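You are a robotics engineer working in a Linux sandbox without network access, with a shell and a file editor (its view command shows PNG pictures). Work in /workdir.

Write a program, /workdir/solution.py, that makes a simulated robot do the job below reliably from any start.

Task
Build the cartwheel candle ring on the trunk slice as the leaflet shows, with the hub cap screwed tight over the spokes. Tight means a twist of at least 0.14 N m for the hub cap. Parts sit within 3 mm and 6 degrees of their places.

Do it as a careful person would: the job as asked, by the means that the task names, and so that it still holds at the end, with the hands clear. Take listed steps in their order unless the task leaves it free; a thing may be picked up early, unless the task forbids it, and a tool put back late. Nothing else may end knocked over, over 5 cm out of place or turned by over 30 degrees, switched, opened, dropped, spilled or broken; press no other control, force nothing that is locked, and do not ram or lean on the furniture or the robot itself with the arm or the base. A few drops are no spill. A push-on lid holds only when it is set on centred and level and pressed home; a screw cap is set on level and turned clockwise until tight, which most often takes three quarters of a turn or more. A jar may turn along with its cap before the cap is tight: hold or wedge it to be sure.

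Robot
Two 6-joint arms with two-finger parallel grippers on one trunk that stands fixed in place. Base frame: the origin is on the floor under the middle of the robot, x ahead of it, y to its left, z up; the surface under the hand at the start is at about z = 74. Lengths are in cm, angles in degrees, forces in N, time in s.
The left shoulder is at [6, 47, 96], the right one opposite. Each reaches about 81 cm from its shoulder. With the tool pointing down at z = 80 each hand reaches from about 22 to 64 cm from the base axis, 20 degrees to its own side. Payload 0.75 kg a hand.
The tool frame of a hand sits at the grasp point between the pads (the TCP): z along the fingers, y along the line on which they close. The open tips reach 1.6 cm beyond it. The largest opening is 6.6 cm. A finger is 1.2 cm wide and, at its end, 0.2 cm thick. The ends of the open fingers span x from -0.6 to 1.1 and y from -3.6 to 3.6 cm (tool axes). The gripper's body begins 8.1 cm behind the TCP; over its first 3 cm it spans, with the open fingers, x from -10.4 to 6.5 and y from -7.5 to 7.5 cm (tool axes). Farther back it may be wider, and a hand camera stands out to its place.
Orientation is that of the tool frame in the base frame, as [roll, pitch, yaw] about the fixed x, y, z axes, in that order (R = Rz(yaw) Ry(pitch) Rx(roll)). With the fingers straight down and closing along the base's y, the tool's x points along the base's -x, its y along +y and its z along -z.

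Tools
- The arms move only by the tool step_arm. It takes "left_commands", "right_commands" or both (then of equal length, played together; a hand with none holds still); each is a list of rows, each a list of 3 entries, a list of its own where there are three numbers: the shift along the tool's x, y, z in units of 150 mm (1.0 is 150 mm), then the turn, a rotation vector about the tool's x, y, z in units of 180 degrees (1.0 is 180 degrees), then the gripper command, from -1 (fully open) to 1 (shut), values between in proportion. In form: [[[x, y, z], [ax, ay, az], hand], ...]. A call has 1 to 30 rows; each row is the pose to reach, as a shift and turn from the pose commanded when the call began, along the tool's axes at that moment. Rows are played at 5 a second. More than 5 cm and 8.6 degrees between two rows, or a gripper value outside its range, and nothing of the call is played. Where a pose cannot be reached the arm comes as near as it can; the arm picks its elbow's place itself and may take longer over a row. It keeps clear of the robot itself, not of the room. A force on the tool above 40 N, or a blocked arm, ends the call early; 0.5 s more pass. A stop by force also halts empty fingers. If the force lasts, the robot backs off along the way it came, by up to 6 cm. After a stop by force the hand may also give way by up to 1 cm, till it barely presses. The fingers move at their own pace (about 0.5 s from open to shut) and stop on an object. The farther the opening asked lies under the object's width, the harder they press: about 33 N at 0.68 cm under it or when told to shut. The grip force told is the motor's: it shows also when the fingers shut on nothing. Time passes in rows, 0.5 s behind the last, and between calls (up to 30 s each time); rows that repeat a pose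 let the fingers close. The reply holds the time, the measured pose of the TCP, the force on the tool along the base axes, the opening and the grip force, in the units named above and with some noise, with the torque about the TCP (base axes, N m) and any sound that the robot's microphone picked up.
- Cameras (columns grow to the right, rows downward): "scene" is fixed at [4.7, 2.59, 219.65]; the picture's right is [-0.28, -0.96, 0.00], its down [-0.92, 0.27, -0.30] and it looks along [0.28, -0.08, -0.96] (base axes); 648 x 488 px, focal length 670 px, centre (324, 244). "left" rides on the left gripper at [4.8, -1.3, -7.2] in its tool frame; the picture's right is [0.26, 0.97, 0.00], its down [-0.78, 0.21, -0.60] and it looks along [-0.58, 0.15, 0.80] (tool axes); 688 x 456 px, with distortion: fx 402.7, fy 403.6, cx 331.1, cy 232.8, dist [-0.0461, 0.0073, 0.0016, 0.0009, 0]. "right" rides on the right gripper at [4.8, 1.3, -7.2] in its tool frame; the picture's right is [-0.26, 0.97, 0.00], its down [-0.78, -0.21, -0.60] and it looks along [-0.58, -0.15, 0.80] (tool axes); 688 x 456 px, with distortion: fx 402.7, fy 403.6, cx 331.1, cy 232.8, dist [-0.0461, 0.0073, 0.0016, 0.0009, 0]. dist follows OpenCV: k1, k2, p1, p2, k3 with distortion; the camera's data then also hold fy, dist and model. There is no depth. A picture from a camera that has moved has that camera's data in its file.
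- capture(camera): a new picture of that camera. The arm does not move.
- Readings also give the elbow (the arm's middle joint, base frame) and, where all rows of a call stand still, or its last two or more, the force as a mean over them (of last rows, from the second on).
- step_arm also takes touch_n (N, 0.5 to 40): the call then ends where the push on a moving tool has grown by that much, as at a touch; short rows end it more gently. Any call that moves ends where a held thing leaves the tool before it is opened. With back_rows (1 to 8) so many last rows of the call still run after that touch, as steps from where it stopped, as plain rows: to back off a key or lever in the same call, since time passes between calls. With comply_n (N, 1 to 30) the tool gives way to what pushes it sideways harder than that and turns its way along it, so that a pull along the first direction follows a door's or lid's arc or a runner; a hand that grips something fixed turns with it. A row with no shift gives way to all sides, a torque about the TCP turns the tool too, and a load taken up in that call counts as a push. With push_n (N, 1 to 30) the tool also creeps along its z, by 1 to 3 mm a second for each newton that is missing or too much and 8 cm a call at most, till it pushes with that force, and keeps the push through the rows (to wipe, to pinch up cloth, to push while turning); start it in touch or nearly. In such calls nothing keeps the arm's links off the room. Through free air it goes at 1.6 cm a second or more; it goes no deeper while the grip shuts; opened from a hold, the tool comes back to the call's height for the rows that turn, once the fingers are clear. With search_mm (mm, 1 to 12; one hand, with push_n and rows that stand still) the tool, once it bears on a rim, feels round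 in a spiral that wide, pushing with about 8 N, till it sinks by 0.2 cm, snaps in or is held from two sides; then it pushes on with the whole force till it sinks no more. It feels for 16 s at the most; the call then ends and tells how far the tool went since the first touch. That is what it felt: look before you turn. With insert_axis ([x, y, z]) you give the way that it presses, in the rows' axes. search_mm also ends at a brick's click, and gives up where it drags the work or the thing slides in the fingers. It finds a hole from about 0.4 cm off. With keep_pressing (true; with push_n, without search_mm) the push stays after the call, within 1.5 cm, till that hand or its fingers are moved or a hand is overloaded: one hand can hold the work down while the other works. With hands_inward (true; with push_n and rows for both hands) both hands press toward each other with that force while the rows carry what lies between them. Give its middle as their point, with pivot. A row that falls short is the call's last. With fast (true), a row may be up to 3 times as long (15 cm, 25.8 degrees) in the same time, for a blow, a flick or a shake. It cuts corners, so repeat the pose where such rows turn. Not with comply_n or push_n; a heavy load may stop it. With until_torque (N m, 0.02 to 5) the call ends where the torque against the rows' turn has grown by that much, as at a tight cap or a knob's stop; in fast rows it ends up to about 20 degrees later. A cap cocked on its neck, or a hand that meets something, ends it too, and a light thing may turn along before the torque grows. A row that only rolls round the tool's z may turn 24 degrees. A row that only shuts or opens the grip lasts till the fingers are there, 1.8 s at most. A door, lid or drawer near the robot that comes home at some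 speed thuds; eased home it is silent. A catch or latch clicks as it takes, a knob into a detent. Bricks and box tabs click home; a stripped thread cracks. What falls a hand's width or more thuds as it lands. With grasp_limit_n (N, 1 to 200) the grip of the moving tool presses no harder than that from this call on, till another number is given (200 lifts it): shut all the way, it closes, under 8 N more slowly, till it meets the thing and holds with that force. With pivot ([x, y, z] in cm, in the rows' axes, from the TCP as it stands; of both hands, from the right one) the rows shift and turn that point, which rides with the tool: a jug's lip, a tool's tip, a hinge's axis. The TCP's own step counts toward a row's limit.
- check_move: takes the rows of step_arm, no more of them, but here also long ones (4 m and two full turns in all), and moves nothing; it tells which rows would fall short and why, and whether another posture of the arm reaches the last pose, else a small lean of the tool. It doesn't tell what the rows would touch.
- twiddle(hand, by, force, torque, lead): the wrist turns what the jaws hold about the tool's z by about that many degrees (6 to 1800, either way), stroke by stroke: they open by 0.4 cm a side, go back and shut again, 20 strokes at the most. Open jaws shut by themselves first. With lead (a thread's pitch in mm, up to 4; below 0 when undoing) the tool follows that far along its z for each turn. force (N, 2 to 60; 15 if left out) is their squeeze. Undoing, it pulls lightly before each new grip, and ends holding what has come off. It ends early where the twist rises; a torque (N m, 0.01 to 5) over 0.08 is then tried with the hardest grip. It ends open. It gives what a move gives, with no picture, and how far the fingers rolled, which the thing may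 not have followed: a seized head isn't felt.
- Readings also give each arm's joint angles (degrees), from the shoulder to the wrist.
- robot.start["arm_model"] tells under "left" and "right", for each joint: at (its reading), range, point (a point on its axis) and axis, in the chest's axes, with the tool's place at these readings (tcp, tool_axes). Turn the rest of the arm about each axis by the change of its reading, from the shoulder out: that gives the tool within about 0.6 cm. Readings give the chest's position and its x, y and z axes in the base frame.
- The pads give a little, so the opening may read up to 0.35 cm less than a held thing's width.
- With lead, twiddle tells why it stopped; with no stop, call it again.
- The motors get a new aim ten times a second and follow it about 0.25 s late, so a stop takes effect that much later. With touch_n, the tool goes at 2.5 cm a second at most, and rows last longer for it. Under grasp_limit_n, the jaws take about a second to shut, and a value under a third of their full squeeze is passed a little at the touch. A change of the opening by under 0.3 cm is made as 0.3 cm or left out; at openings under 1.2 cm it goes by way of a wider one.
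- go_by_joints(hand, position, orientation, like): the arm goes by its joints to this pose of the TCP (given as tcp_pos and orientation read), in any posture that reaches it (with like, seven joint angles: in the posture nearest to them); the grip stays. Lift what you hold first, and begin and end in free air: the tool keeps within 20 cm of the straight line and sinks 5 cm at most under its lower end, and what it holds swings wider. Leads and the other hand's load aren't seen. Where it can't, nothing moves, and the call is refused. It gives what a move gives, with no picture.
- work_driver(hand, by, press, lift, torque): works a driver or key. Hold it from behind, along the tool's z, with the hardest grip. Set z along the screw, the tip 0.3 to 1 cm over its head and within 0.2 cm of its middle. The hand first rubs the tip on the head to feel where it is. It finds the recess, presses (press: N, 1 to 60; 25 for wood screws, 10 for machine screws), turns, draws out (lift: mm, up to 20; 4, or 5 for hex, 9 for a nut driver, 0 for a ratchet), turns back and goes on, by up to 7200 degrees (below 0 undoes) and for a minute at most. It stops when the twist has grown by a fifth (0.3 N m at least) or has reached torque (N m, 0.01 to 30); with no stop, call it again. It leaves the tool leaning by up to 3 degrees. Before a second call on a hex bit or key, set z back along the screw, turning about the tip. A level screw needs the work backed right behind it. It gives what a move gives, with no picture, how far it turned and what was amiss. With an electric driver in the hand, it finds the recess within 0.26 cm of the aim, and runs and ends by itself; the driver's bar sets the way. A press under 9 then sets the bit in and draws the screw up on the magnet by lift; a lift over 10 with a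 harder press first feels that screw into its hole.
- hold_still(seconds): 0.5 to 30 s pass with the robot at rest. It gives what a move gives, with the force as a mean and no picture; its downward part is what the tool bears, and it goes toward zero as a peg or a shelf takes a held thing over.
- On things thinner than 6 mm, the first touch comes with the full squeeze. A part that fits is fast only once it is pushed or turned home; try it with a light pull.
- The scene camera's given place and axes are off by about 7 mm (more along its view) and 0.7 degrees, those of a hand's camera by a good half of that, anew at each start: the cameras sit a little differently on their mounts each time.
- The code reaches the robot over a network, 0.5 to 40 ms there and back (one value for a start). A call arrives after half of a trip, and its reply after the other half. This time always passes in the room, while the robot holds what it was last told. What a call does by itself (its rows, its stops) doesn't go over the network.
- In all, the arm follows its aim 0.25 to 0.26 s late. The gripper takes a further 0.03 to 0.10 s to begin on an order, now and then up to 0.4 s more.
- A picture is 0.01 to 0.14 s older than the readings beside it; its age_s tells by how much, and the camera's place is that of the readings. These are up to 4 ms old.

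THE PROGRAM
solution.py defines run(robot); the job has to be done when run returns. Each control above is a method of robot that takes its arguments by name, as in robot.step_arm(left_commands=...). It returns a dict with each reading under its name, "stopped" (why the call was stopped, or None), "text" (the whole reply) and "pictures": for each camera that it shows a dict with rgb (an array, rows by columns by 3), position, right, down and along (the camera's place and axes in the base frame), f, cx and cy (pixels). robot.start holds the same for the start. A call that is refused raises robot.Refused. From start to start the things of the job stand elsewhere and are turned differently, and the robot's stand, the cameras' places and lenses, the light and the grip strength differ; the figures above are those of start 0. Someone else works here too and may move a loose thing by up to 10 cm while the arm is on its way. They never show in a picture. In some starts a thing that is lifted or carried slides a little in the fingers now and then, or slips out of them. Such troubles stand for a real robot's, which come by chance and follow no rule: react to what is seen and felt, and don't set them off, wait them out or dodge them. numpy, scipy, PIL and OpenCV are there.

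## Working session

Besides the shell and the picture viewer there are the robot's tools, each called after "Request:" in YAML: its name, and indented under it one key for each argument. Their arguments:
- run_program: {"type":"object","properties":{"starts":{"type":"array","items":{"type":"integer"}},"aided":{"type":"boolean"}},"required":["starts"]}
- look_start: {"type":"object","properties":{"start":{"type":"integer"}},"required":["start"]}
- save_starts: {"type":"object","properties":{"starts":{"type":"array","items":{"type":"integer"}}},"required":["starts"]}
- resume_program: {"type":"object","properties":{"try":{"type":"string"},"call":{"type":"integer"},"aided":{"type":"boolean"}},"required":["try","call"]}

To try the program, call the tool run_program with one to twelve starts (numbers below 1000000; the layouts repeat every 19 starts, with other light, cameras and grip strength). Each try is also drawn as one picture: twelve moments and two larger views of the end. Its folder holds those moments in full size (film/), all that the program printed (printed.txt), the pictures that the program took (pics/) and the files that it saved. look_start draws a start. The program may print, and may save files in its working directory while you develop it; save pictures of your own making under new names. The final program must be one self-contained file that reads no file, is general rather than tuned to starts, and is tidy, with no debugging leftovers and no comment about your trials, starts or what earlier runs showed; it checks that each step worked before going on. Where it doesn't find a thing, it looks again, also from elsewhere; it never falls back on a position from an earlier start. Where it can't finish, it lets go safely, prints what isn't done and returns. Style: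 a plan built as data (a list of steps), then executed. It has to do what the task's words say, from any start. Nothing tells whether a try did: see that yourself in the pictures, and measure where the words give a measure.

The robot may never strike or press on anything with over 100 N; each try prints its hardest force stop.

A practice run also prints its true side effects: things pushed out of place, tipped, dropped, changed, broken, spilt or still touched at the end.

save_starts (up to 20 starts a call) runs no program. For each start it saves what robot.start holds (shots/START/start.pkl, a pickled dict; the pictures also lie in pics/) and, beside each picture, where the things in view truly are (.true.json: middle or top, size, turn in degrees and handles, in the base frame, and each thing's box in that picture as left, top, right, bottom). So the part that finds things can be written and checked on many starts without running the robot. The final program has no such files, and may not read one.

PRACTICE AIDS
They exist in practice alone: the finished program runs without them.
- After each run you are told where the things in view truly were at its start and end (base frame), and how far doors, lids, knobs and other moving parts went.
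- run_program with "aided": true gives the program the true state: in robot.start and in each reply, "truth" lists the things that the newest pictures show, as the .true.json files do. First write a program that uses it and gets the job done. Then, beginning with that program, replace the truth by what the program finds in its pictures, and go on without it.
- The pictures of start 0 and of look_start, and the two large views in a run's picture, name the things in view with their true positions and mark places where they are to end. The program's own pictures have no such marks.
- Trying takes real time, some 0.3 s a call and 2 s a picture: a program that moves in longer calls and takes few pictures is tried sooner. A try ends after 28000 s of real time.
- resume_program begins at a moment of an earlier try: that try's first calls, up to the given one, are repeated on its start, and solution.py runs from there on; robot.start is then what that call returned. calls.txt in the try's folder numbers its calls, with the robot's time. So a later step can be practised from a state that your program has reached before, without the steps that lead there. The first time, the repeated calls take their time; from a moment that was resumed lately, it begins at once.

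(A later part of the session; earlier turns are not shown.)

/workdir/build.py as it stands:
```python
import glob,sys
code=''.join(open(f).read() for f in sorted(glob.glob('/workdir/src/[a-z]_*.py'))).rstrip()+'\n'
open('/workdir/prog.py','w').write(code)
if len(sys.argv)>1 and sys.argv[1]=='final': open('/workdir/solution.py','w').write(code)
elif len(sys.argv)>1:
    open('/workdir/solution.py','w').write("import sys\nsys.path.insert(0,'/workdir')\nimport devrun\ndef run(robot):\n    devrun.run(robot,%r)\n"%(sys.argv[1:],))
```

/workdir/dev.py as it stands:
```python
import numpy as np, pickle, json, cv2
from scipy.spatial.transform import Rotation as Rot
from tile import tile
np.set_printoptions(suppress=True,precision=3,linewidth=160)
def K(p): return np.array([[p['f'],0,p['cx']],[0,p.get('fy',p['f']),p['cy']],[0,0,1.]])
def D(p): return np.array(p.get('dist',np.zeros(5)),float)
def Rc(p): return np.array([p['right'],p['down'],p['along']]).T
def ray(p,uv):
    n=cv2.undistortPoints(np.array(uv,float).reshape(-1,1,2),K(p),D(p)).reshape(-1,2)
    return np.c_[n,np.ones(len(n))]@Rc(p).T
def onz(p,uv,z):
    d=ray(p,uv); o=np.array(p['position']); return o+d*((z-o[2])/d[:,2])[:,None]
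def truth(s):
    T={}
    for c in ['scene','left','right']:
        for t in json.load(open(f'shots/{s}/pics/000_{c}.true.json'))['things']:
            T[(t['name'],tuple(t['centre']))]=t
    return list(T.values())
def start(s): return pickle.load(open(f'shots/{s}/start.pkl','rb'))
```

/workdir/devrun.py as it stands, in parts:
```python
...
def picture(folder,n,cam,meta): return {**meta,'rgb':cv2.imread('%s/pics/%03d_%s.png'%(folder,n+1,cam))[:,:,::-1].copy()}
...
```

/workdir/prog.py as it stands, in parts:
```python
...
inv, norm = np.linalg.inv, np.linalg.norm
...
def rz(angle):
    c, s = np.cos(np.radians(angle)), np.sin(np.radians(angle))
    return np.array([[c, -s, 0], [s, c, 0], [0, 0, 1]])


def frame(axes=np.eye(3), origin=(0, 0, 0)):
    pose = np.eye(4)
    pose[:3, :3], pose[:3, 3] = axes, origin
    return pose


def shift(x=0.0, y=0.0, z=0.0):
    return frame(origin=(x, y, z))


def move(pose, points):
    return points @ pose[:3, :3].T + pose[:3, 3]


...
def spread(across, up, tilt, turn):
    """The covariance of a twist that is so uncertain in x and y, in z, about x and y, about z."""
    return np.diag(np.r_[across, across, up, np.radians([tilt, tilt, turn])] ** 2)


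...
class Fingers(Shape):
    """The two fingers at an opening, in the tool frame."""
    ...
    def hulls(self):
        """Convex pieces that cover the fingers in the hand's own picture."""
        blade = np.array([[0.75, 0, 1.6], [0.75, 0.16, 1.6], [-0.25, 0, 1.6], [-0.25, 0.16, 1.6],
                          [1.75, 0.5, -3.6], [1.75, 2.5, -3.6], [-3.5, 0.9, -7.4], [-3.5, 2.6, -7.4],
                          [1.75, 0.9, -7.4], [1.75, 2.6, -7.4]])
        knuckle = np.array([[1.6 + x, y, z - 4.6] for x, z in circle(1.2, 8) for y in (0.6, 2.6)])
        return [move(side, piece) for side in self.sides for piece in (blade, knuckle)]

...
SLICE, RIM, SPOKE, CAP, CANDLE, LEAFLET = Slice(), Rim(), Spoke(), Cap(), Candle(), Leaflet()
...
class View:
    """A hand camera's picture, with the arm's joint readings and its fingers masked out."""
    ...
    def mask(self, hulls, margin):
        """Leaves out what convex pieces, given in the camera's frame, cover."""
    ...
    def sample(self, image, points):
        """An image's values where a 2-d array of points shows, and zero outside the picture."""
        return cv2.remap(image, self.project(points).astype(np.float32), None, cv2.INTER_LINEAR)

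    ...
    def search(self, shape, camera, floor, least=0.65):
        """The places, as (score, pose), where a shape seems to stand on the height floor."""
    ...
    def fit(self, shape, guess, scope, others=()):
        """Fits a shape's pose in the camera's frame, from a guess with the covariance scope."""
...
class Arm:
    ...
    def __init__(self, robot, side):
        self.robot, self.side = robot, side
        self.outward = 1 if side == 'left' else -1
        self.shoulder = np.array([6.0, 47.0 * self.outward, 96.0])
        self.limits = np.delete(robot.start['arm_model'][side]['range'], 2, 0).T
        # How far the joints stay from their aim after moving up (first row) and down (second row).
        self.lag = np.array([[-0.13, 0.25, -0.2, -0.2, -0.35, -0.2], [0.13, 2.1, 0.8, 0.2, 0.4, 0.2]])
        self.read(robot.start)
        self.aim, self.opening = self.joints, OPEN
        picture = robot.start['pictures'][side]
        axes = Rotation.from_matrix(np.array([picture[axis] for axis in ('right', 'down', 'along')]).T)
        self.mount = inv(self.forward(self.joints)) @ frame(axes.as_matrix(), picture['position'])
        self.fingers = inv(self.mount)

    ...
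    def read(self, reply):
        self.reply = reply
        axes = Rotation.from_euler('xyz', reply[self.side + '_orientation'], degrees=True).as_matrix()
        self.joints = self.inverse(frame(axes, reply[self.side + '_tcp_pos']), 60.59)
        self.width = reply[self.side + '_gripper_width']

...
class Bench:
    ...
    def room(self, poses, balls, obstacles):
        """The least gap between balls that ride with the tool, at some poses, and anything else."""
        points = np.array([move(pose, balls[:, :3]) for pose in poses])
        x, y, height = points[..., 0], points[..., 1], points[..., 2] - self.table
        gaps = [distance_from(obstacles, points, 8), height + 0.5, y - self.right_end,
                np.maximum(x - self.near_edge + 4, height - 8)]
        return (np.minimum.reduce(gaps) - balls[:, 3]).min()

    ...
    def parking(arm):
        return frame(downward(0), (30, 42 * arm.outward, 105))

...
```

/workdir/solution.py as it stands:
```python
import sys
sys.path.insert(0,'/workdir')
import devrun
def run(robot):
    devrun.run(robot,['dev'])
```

View /workdir/runs/010_start186/film.png

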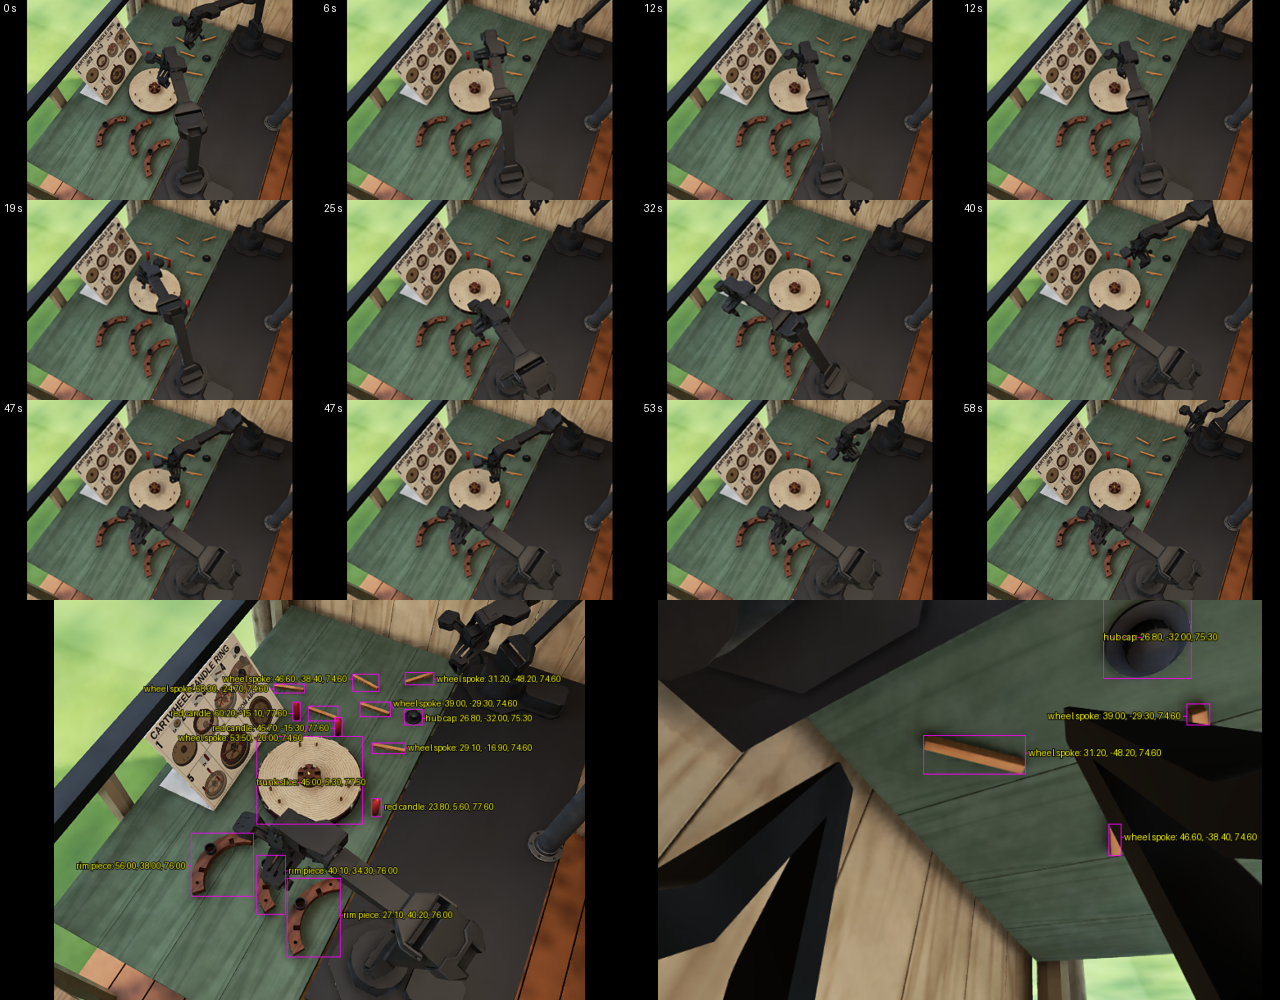

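```bash
cd /workdir && python3 - <<'E'
p='src/d_arm.py'; s=open(p).read()
s=s.replace("""        # How far the joints stay""","""        self.limits[0, 1] = -15  # Leaning back any farther swings the elbow out into the room.
        # How far the joints stay""")
open(p,'w').write(s)
p='src/e_bench.py'; s=open(p).read()
s=s.replace("(30, 42 * arm.outward, 105)","(37, 42 * arm.outward, 105)")
open(p,'w').write(s)
E
python3 build.py && cat > views.py <<'E'
import glob,re,sys
from dev import *
import prog, devrun
from prog import *
NAMES={'rim piece':RIM,'wheel spoke':SPOKE,'hub cap':CAP,'red candle':CANDLE,'trunk slice':SLICE,'leaflet':LEAFLET}
def truths(s):
    out=[]
    for t in truth(s%19):
        sh=NAMES[t['name']]; T=frame(rz(t['yaw']),[*t['centre'][:2],77.5 if sh is SLICE else 74])
        if sh is RIM: T=T@shift(2.5)
        if sh is LEAFLET: T=T@frame(rz(90))
        if not any(a is sh and norm(b[:2,3]-T[:2,3])<1 for a,b in out): out.append((sh,T))
    return out
def load(pattern):
    for f in sorted(glob.glob(pattern)):
        s=int(re.search(r'start(\d+)',f).group(1)); d=pickle.load(open(f+'/log.pkl','rb')); L={e[0]:e for e in d['log']}
        for w in d['views']:
            v=View(devrun.picture(f,w['n'],w['side'],L[w['n']][3]['pictures'][w['side']]),w['joints']); v.mask([move(w['fingers'],h) for h in Fingers(w['width']).hulls()],6)
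            yield f,s,w,v
def show(v): return np.ascontiguousarray((255*(np.clip(v.image[:,:,::-1],0,255)/255.)**.7).astype(np.uint8))
E
cat > tmp/t.py <<'E'
import sys; sys.path.insert(0,'.')
from views import *
from collections import defaultdict
D=defaultdict(lambda:defaultdict(list))
for f,s,w,v in load('runs/0[01][09]_start*'):
    logs=np.log(v.image+6); red,blue,light=logs[...,0]-logs[...,1],logs[...,2]-logs[...,1],logs.mean(2)
    green=(red<-0.06)&(red+blue<-0.15)&(v.open>0); med=[np.median(c[green]) for c in(red,blue,light)]; F=np.dstack([red,blue,light])-np.float32(med)
    D['tablemed'][s].append([med]); D['table'][s].append(F[green][::200])
    for sh,T in truths(s):
        if s==104 and sh is SLICE: continue
        T=inv(w['camera'])@shift(z=w['table']-74)@T
        if sh not in(SLICE,LEAFLET):
            ft=v.fit(sh,T,spread(.5,.2,.3,2))
            if ft.score<.3: continue
            T=ft.pose
        Pt=move(T,sh.core)[None]; ok=v.sample(v.open.astype(np.float32),Pt)[0]>.99
        if ok.any(): D[sh.name][s].append(v.sample(F,Pt)[0][ok])
for k in D:
    print(k)
    for s in D[k]:
        X=np.vstack(D[k][s]); print('  ',s,len(X),*[np.round(np.percentile(X[:,i],[3,15,50,85,97]),2) for i in range(3)])
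E
python3 tmp/t.py
```

```text
[ WARN:0@0.268] global loadsave.cpp:275 findDecoder imread_('runs/009_start17/pics/023_left.png'): can't open/read file: check file path/integrity
Traceback (most recent call last):
  File "/workdir/tmp/t.py", line 5, in <module>
    for f,s,w,v in load('runs/0[01][09]_start*'):
                   ~~~~^^^^^^^^^^^^^^^^^^^^^^^^^
  File "/workdir/views.py", line 18, in load
    v=View(devrun.picture(f,w['n'],w['side'],L[w['n']][3]['pictures'][w['side']]),w['joints']); v.mask([move(w['fingers'],h) for h in Fingers(w['width']).hulls()],6)
           ~~~~~~~~~~~~~~^^^^^^^^^^^^^^^^^^^^^^^^^^^^^^^^^^^^^^^^^^^^^^^^^^^^^^^^
  File "/workdir/devrun.py", line 30, in picture
    def picture(folder,n,cam,meta): return {**meta,'rgb':cv2.imread('%s/pics/%03d_%s.png'%(folder,n+1,cam))[:,:,::-1].copy()}
                                                         ~~~~~~~~~~~~~~~~~~~~~~~~~~~~~~~~~~~~~~~~~~~~~~~~~~^^^^^^^^^^
TypeError: 'NoneType' object is not subscriptable
```

```bash
cd /workdir && ls runs/009_start17/pics | grep png | tr '\n' ' '; grep -n capture runs/009_start17/calls.txt | head -12 | tr '\n' ';'; ls -la runs/009_start17
```

```text
000_left.png 000_right.png 000_scene.png 005_left.png 007_left.png 009_left.png 012_left.png 014_left.png 016_left.png 019_left.png 021_left.png 024_left.png 026_left.png 028_left.png 031_left.png 033_left.png 035_left.png 039_right.png 042_right.png 044_right.png 046_right.png 049_right.png 051_right.png 053_right.png 056_right.png 058_right.png 061_right.png 063_right.png 066_right.png 068_right.png 070_right.png 073_right.png 4:4 6.5 s capture;6:6 8.3 s capture;8:8 10.2 s capture;10:10 11.7 s capture;12:12 13.3 s capture;14:14 16.0 s capture;16:16 17.7 s capture;18:18 19.9 s capture;20:20 22.8 s capture;22:22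 25.0 s capture;24:24 27.2 s capture;26:26 29.0 s capture;total 1532
drwxr-xr-x  4 agent agent    4096 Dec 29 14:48 .
drwxr-xr-x 18 agent agent    4096 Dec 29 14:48 ..
-rw-r--r--  1 agent agent    1142 Jan  1  1970 calls.txt
drwxr-xr-x  2 agent agent    4096 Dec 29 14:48 film
-rw-r--r--  1 agent agent 1426399 Jan  1  1970 film.png
-rw-r--r--  1 agent agent  106650 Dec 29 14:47 log.pkl
drwxr-xr-x  2 agent agent    4096 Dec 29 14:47 pics
-rw-r--r--  1 agent agent     335 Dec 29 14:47 printed.txt
-rw-r--r--  1 agent agent     101 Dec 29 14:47 solution.py
```

```bash
cd /workdir && python3 - <<'E'
p='devrun.py'; s=open(p).read()
old=[l for l in s.split('\n') if l.startswith('def picture')][0]
s=s.replace(old,"""_maps={}
def picfile(folder,n):
    if folder not in _maps:
        import glob
        caps=[e[0] for e in pickle.load(open(folder+'/log.pkl','rb'))['log'] if e[1]=='capture']
        fs=sorted(glob.glob(folder+'/pics/*.png'),key=lambda f:int(os.path.basename(f).split('_')[0])); _maps[folder]=dict(zip(caps[::-1],fs[::-1]))
    return _maps[folder][n]
def picture(folder,n,cam,meta): return {**meta,'rgb':cv2.imread(picfile(folder,n))[:,:,::-1].copy()}""")
open(p,'w').write(s)
E
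python3 tmp/t.py
```

```text
tablemed
   17 15 [-0.21 -0.2  -0.14 -0.13 -0.12] [-0.21 -0.21 -0.2  -0.18 -0.17] [4.16 4.22 4.35 4.61 4.64]
   104 15 [-0.2  -0.19 -0.15 -0.13 -0.13] [-0.21 -0.21 -0.19 -0.18 -0.17] [4.4  4.45 4.54 4.65 4.7 ]
   143 15 [-0.21 -0.21 -0.16 -0.14 -0.14] [-0.2  -0.19 -0.18 -0.16 -0.15] [4.33 4.36 4.4  4.5  4.58]
   186 8 [-0.17 -0.16 -0.15 -0.15 -0.14] [-0.2  -0.2  -0.19 -0.19 -0.18] [4.28 4.3  4.39 4.47 4.5 ]
   22 15 [-0.2  -0.19 -0.17 -0.15 -0.14] [-0.21 -0.2  -0.2  -0.19 -0.18] [4.26 4.32 4.38 4.42 4.54]
   225 15 [-0.18 -0.17 -0.16 -0.15 -0.14] [-0.22 -0.21 -0.2  -0.17 -0.17] [4.15 4.18 4.24 4.64 4.68]
   64 15 [-0.19 -0.18 -0.15 -0.14 -0.14] [-0.25 -0.25 -0.24 -0.19 -0.18] [4.27 4.32 4.37 4.67 4.71]
table
   17 7838 [-0.04 -0.02 -0.    0.03  0.07] [-0.13 -0.03 -0.    0.02  0.04] [-0.63 -0.17  0.    0.12  0.22]
   104 8911 [-0.04 -0.02 -0.    0.02  0.06] [-0.12 -0.02 -0.    0.02  0.04] [-0.47 -0.15  0.    0.1   0.5 ]
   143 9756 [-0.04 -0.02  0.    0.02  0.06] [-0.17 -0.02  0.    0.02  0.03] [-0.48 -0.14  0.    0.11  0.24]
   186 5091 [-0.04 -0.02 -0.    0.03  0.06] [-0.31 -0.02  0.    0.02  0.03] [-0.49 -0.19 -0.    0.11  0.38]
   22 9505 [-0.05 -0.03 -0.    0.02  0.06] [-0.19 -0.03 -0.    0.02  0.04] [-0.46 -0.16  0.    0.11  0.48]
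   225 9866 [-0.05 -0.02  0.    0.03  0.06] [-0.31 -0.03 -0.    0.02  0.04] [-0.42 -0.16 -0.    0.11  0.51]
   64 9764 [-0.04 -0.02  0.    0.02  0.06] [-0.26 -0.02  0.    0.02  0.04] [-0.4  -0.14  0.    0.11  0.58]
trunk slice
   17 127 [0.25 0.26 0.28 0.31 0.38] [-0.15 -0.04 -0.01  0.01  0.02] [0.24 0.59 0.69 0.81 0.88]
   143 118 [0.26 0.27 0.29 0.31 0.32] [-0.04 -0.03 -0.01  0.    0.01] [0.43 0.55 0.65 0.72 0.76]
   186 109 [0.26 0.27 0.29 0.31 0.34] [-0.06 -0.04 -0.02  0.    0.01] [0.43 0.58 0.66 0.74 0.78]
   22 126 [0.25 0.26 0.28 0.29 0.31] [-0.05 -0.04 -0.02 -0.    0.01] [0.45 0.62 0.69 0.74 0.79]
   225 121 [0.24 0.25 0.27 0.29 0.32] [-0.05 -0.02 -0.01  0.01  0.03] [0.48 0.61 0.69 0.75 0.79]
   64 128 [0.24 0.25 0.27 0.3  0.4 ] [-0.15 -0.03  0.    0.02  0.04] [0.2  0.58 0.71 0.84 0.93]
rim piece
   17 426 [0.23 0.54 0.6  0.68 0.85] [-0.38 -0.11  0.03  0.09  0.12] [-1.74 -1.04 -0.11  0.    0.07]
   104 505 [0.53 0.57 0.62 0.77 0.85] [-0.36 -0.24  0.01  0.08  0.12] [-1.53 -1.1  -0.14 -0.01  0.1 ]
   143 349 [0.2  0.56 0.61 0.66 0.84] [-0.34 -0.12  0.    0.05  0.09] [-1.67 -0.69 -0.14 -0.    0.09]
   186 384 [0.52 0.56 0.61 0.76 0.88] [-0.37 -0.16 -0.02  0.05  0.08] [-1.48 -0.96 -0.15 -0.01  0.09]
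   22 430 [0.51 0.55 0.6  0.76 0.88] [-0.35 -0.21  0.    0.07  0.1 ] [-1.47 -0.99 -0.13 -0.01  0.1 ]
   225 385 [0.51 0.56 0.61 0.7  0.88] [-0.36 -0.13 -0.02  0.06  0.1 ] [-1.52 -0.9  -0.13  0.02  0.14]
   64 415 [0.53 0.57 0.62 0.7  0.87] [-0.36 -0.15 -0.01  0.06  0.1 ] [-1.5  -0.87 -0.15 -0.01  0.18]
candle
   17 163 [1.18 1.36 1.51 1.58 1.64] [-0.09 -0.    0.09  0.16  0.21] [-1.35 -1.05 -0.66 -0.26 -0.1 ]
   104 165 [1.2  1.32 1.48 1.54 1.61] [-0.11 -0.04  0.03  0.11  0.19] [-1.53 -1.21 -0.76 -0.4  -0.1 ]
   143 188 [1.07 1.22 1.47 1.54 1.57] [-0.07 -0.05  0.01  0.13  0.17] [-1.45 -1.21 -0.85 -0.3   0.11]
   186 68 [1.17 1.28 1.47 1.58 1.63] [-0.09 -0.03  0.05  0.14  0.17] [-1.57 -1.35 -0.88 -0.41 -0.1 ]
   22 164 [1.12 1.36 1.49 1.56 1.61] [-0.09  0.01  0.1   0.16  0.2 ] [-1.35 -1.03 -0.6  -0.19  0.02]
   225 204 [1.07 1.3  1.52 1.62 1.68] [-0.09 -0.04  0.05  0.14  0.2 ] [-1.5  -1.26 -0.85 -0.29  0.07]
   64 96 [1.02 1.29 1.49 1.58 1.63] [-0.1  -0.06  0.    0.13  0.18] [-1.25 -1.06 -0.75 -0.22  0.03]
spoke
   17 421 [0.45 0.48 0.52 0.56 0.65] [-0.6  -0.3  -0.24 -0.18 -0.16] [-0.92  0.34  0.5   0.59  0.64]
   104 411 [0.44 0.45 0.49 0.56 0.62] [-0.46 -0.35 -0.25 -0.19 -0.15] [-0.56 -0.15  0.44  0.56  0.66]
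   143 372 [0.44 0.46 0.5  0.56 0.61] [-0.49 -0.37 -0.27 -0.19 -0.16] [-0.66 -0.21  0.46  0.56  0.61]
   186 152 [0.46 0.48 0.51 0.56 0.6 ] [-0.46 -0.35 -0.25 -0.2  -0.18] [-0.57  0.    0.48  0.58  0.62]
   22 379 [0.45 0.48 0.52 0.58 0.7 ] [-0.59 -0.33 -0.26 -0.2  -0.16] [-0.81  0.29  0.45  0.55  0.59]
   225 369 [0.45 0.48 0.53 0.61 0.71] [-0.67 -0.42 -0.29 -0.22 -0.18] [-1.02 -0.41  0.43  0.55  0.6 ]
   64 354 [0.44 0.46 0.49 0.54 0.59] [-0.41 -0.32 -0.26 -0.19 -0.16] [-0.3   0.33  0.46  0.56  0.66]
hub cap
   17 37 [0.05 0.08 0.12 0.18 0.26] [0.06 0.18 0.29 0.34 0.36] [-2.01 -1.37 -0.75 -0.41 -0.26]
   104 23 [0.08 0.1  0.15 0.2  0.21] [0.06 0.14 0.26 0.32 0.35] [-1.06 -0.97 -0.66 -0.44 -0.35]
   143 78 [0.07 0.09 0.13 0.2  0.24] [0.11 0.18 0.29 0.33 0.34] [-2.03 -0.83 -0.54 -0.44 -0.3 ]
   186 18 [0.09 0.12 0.18 0.26 0.27] [0.11 0.15 0.24 0.32 0.35] [-1.05 -0.9  -0.71 -0.48 -0.36]
   22 73 [0.04 0.07 0.1  0.2  0.23] [0.08 0.17 0.3  0.33 0.35] [-2.09 -1.43 -0.58 -0.37 -0.26]
   225 82 [0.06 0.08 0.15 0.23 0.27] [0.1  0.16 0.28 0.34 0.37] [-1.88 -1.11 -0.67 -0.4  -0.23]
   64 56 [0.06 0.08 0.13 0.2  0.24] [0.14 0.18 0.28 0.34 0.36] [-1.92 -0.97 -0.65 -0.34 -0.25]
leaflet
   186 43 [0.26 0.27 0.29 0.3  0.34] [-0.06 -0.03 -0.01  0.01  0.02] [-0.82 -0.17  0.43  0.54  0.61]
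   225 74 [0.22 0.25 0.27 0.28 0.31] [-0.05  0.02  0.04  0.06  0.07] [-0.4  -0.03  0.42  0.61  0.64]
   64 80 [0.21 0.23 0.25 0.27 0.55] [-0.09  0.    0.04  0.05  0.06] [-0.6   0.04  0.53  0.76  0.82]
```

```bash
cd /workdir && cat > tmp/t.py <<'E'
import sys; sys.path.insert(0,'.')
from views import *
for s in range(19):
  o=[]
  for h in('left','right'):
    v=View(start(s)['pictures'][h],0); logs=np.log(v.image+6); F=np.dstack([logs[...,0]-logs[...,1],logs[...,2]-logs[...,1],logs.mean(2)])[::3,::3].reshape(-1,3)
    F=F[F[:,2]>3.4]; c=np.array([-.17,-.2])
    for r in(.2,.15,.1,.08): m=norm(F[:,:2]-c,axis=1)<r; c=np.median(F[m,:2],0)
    o+=[np.round(c,2),round(m.mean(),2),round(float(np.median(F[m,2])),2)]
  print(s,*o)
E
python3 tmp/t.py
```

```text
0 [-0.17 -0.18] 0.38 4.47 [-0.12 -0.21] 0.53 4.54
1 [-0.19 -0.2 ] 0.42 4.33 [-0.14 -0.18] 0.58 4.39
2 [-0.16 -0.21] 0.34 4.51 [-0.15 -0.21] 0.58 4.56
3 [-0.21 -0.17] 0.46 4.3 [-0.18 -0.17] 0.55 4.42
4 [-0.16 -0.17] 0.42 4.42 [-0.18 -0.18] 0.55 4.37
5 [-0.14 -0.2 ] 0.33 4.45 [-0.1  -0.23] 0.58 4.58
6 [-0.14 -0.22] 0.37 4.39 [-0.16 -0.22] 0.52 4.5
7 [-0.1  -0.23] 0.4 4.39 [-0.14 -0.2 ] 0.52 4.41
8 [-0.15 -0.2 ] 0.29 4.55 [-0.15 -0.22] 0.55 4.41
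9 [-0.17 -0.2 ] 0.5 4.45 [-0.12 -0.24] 0.47 4.35
10 [-0.15 -0.19] 0.45 4.44 [-0.14 -0.22] 0.56 4.34
11 [-0.15 -0.19] 0.37 4.64 [-0.13 -0.18] 0.64 4.46
12 [-0.19 -0.16] 0.39 4.5 [-0.13 -0.21] 0.52 4.45
13 [-0.14 -0.2 ] 0.42 4.33 [-0.14 -0.21] 0.56 4.36
14 [-0.13 -0.23] 0.41 4.4 [-0.09 -0.22] 0.57 4.43
15 [-0.17 -0.19] 0.31 4.45 [-0.18 -0.17] 0.48 4.43
16 [-0.15 -0.17] 0.31 4.47 [-0.2  -0.16] 0.55 4.47
17 [-0.19 -0.17] 0.47 4.54 [-0.14 -0.2 ] 0.64 4.3
18 [-0.16 -0.14] 0.34 4.52 [-0.15 -0.2 ] 0.55 4.45
```

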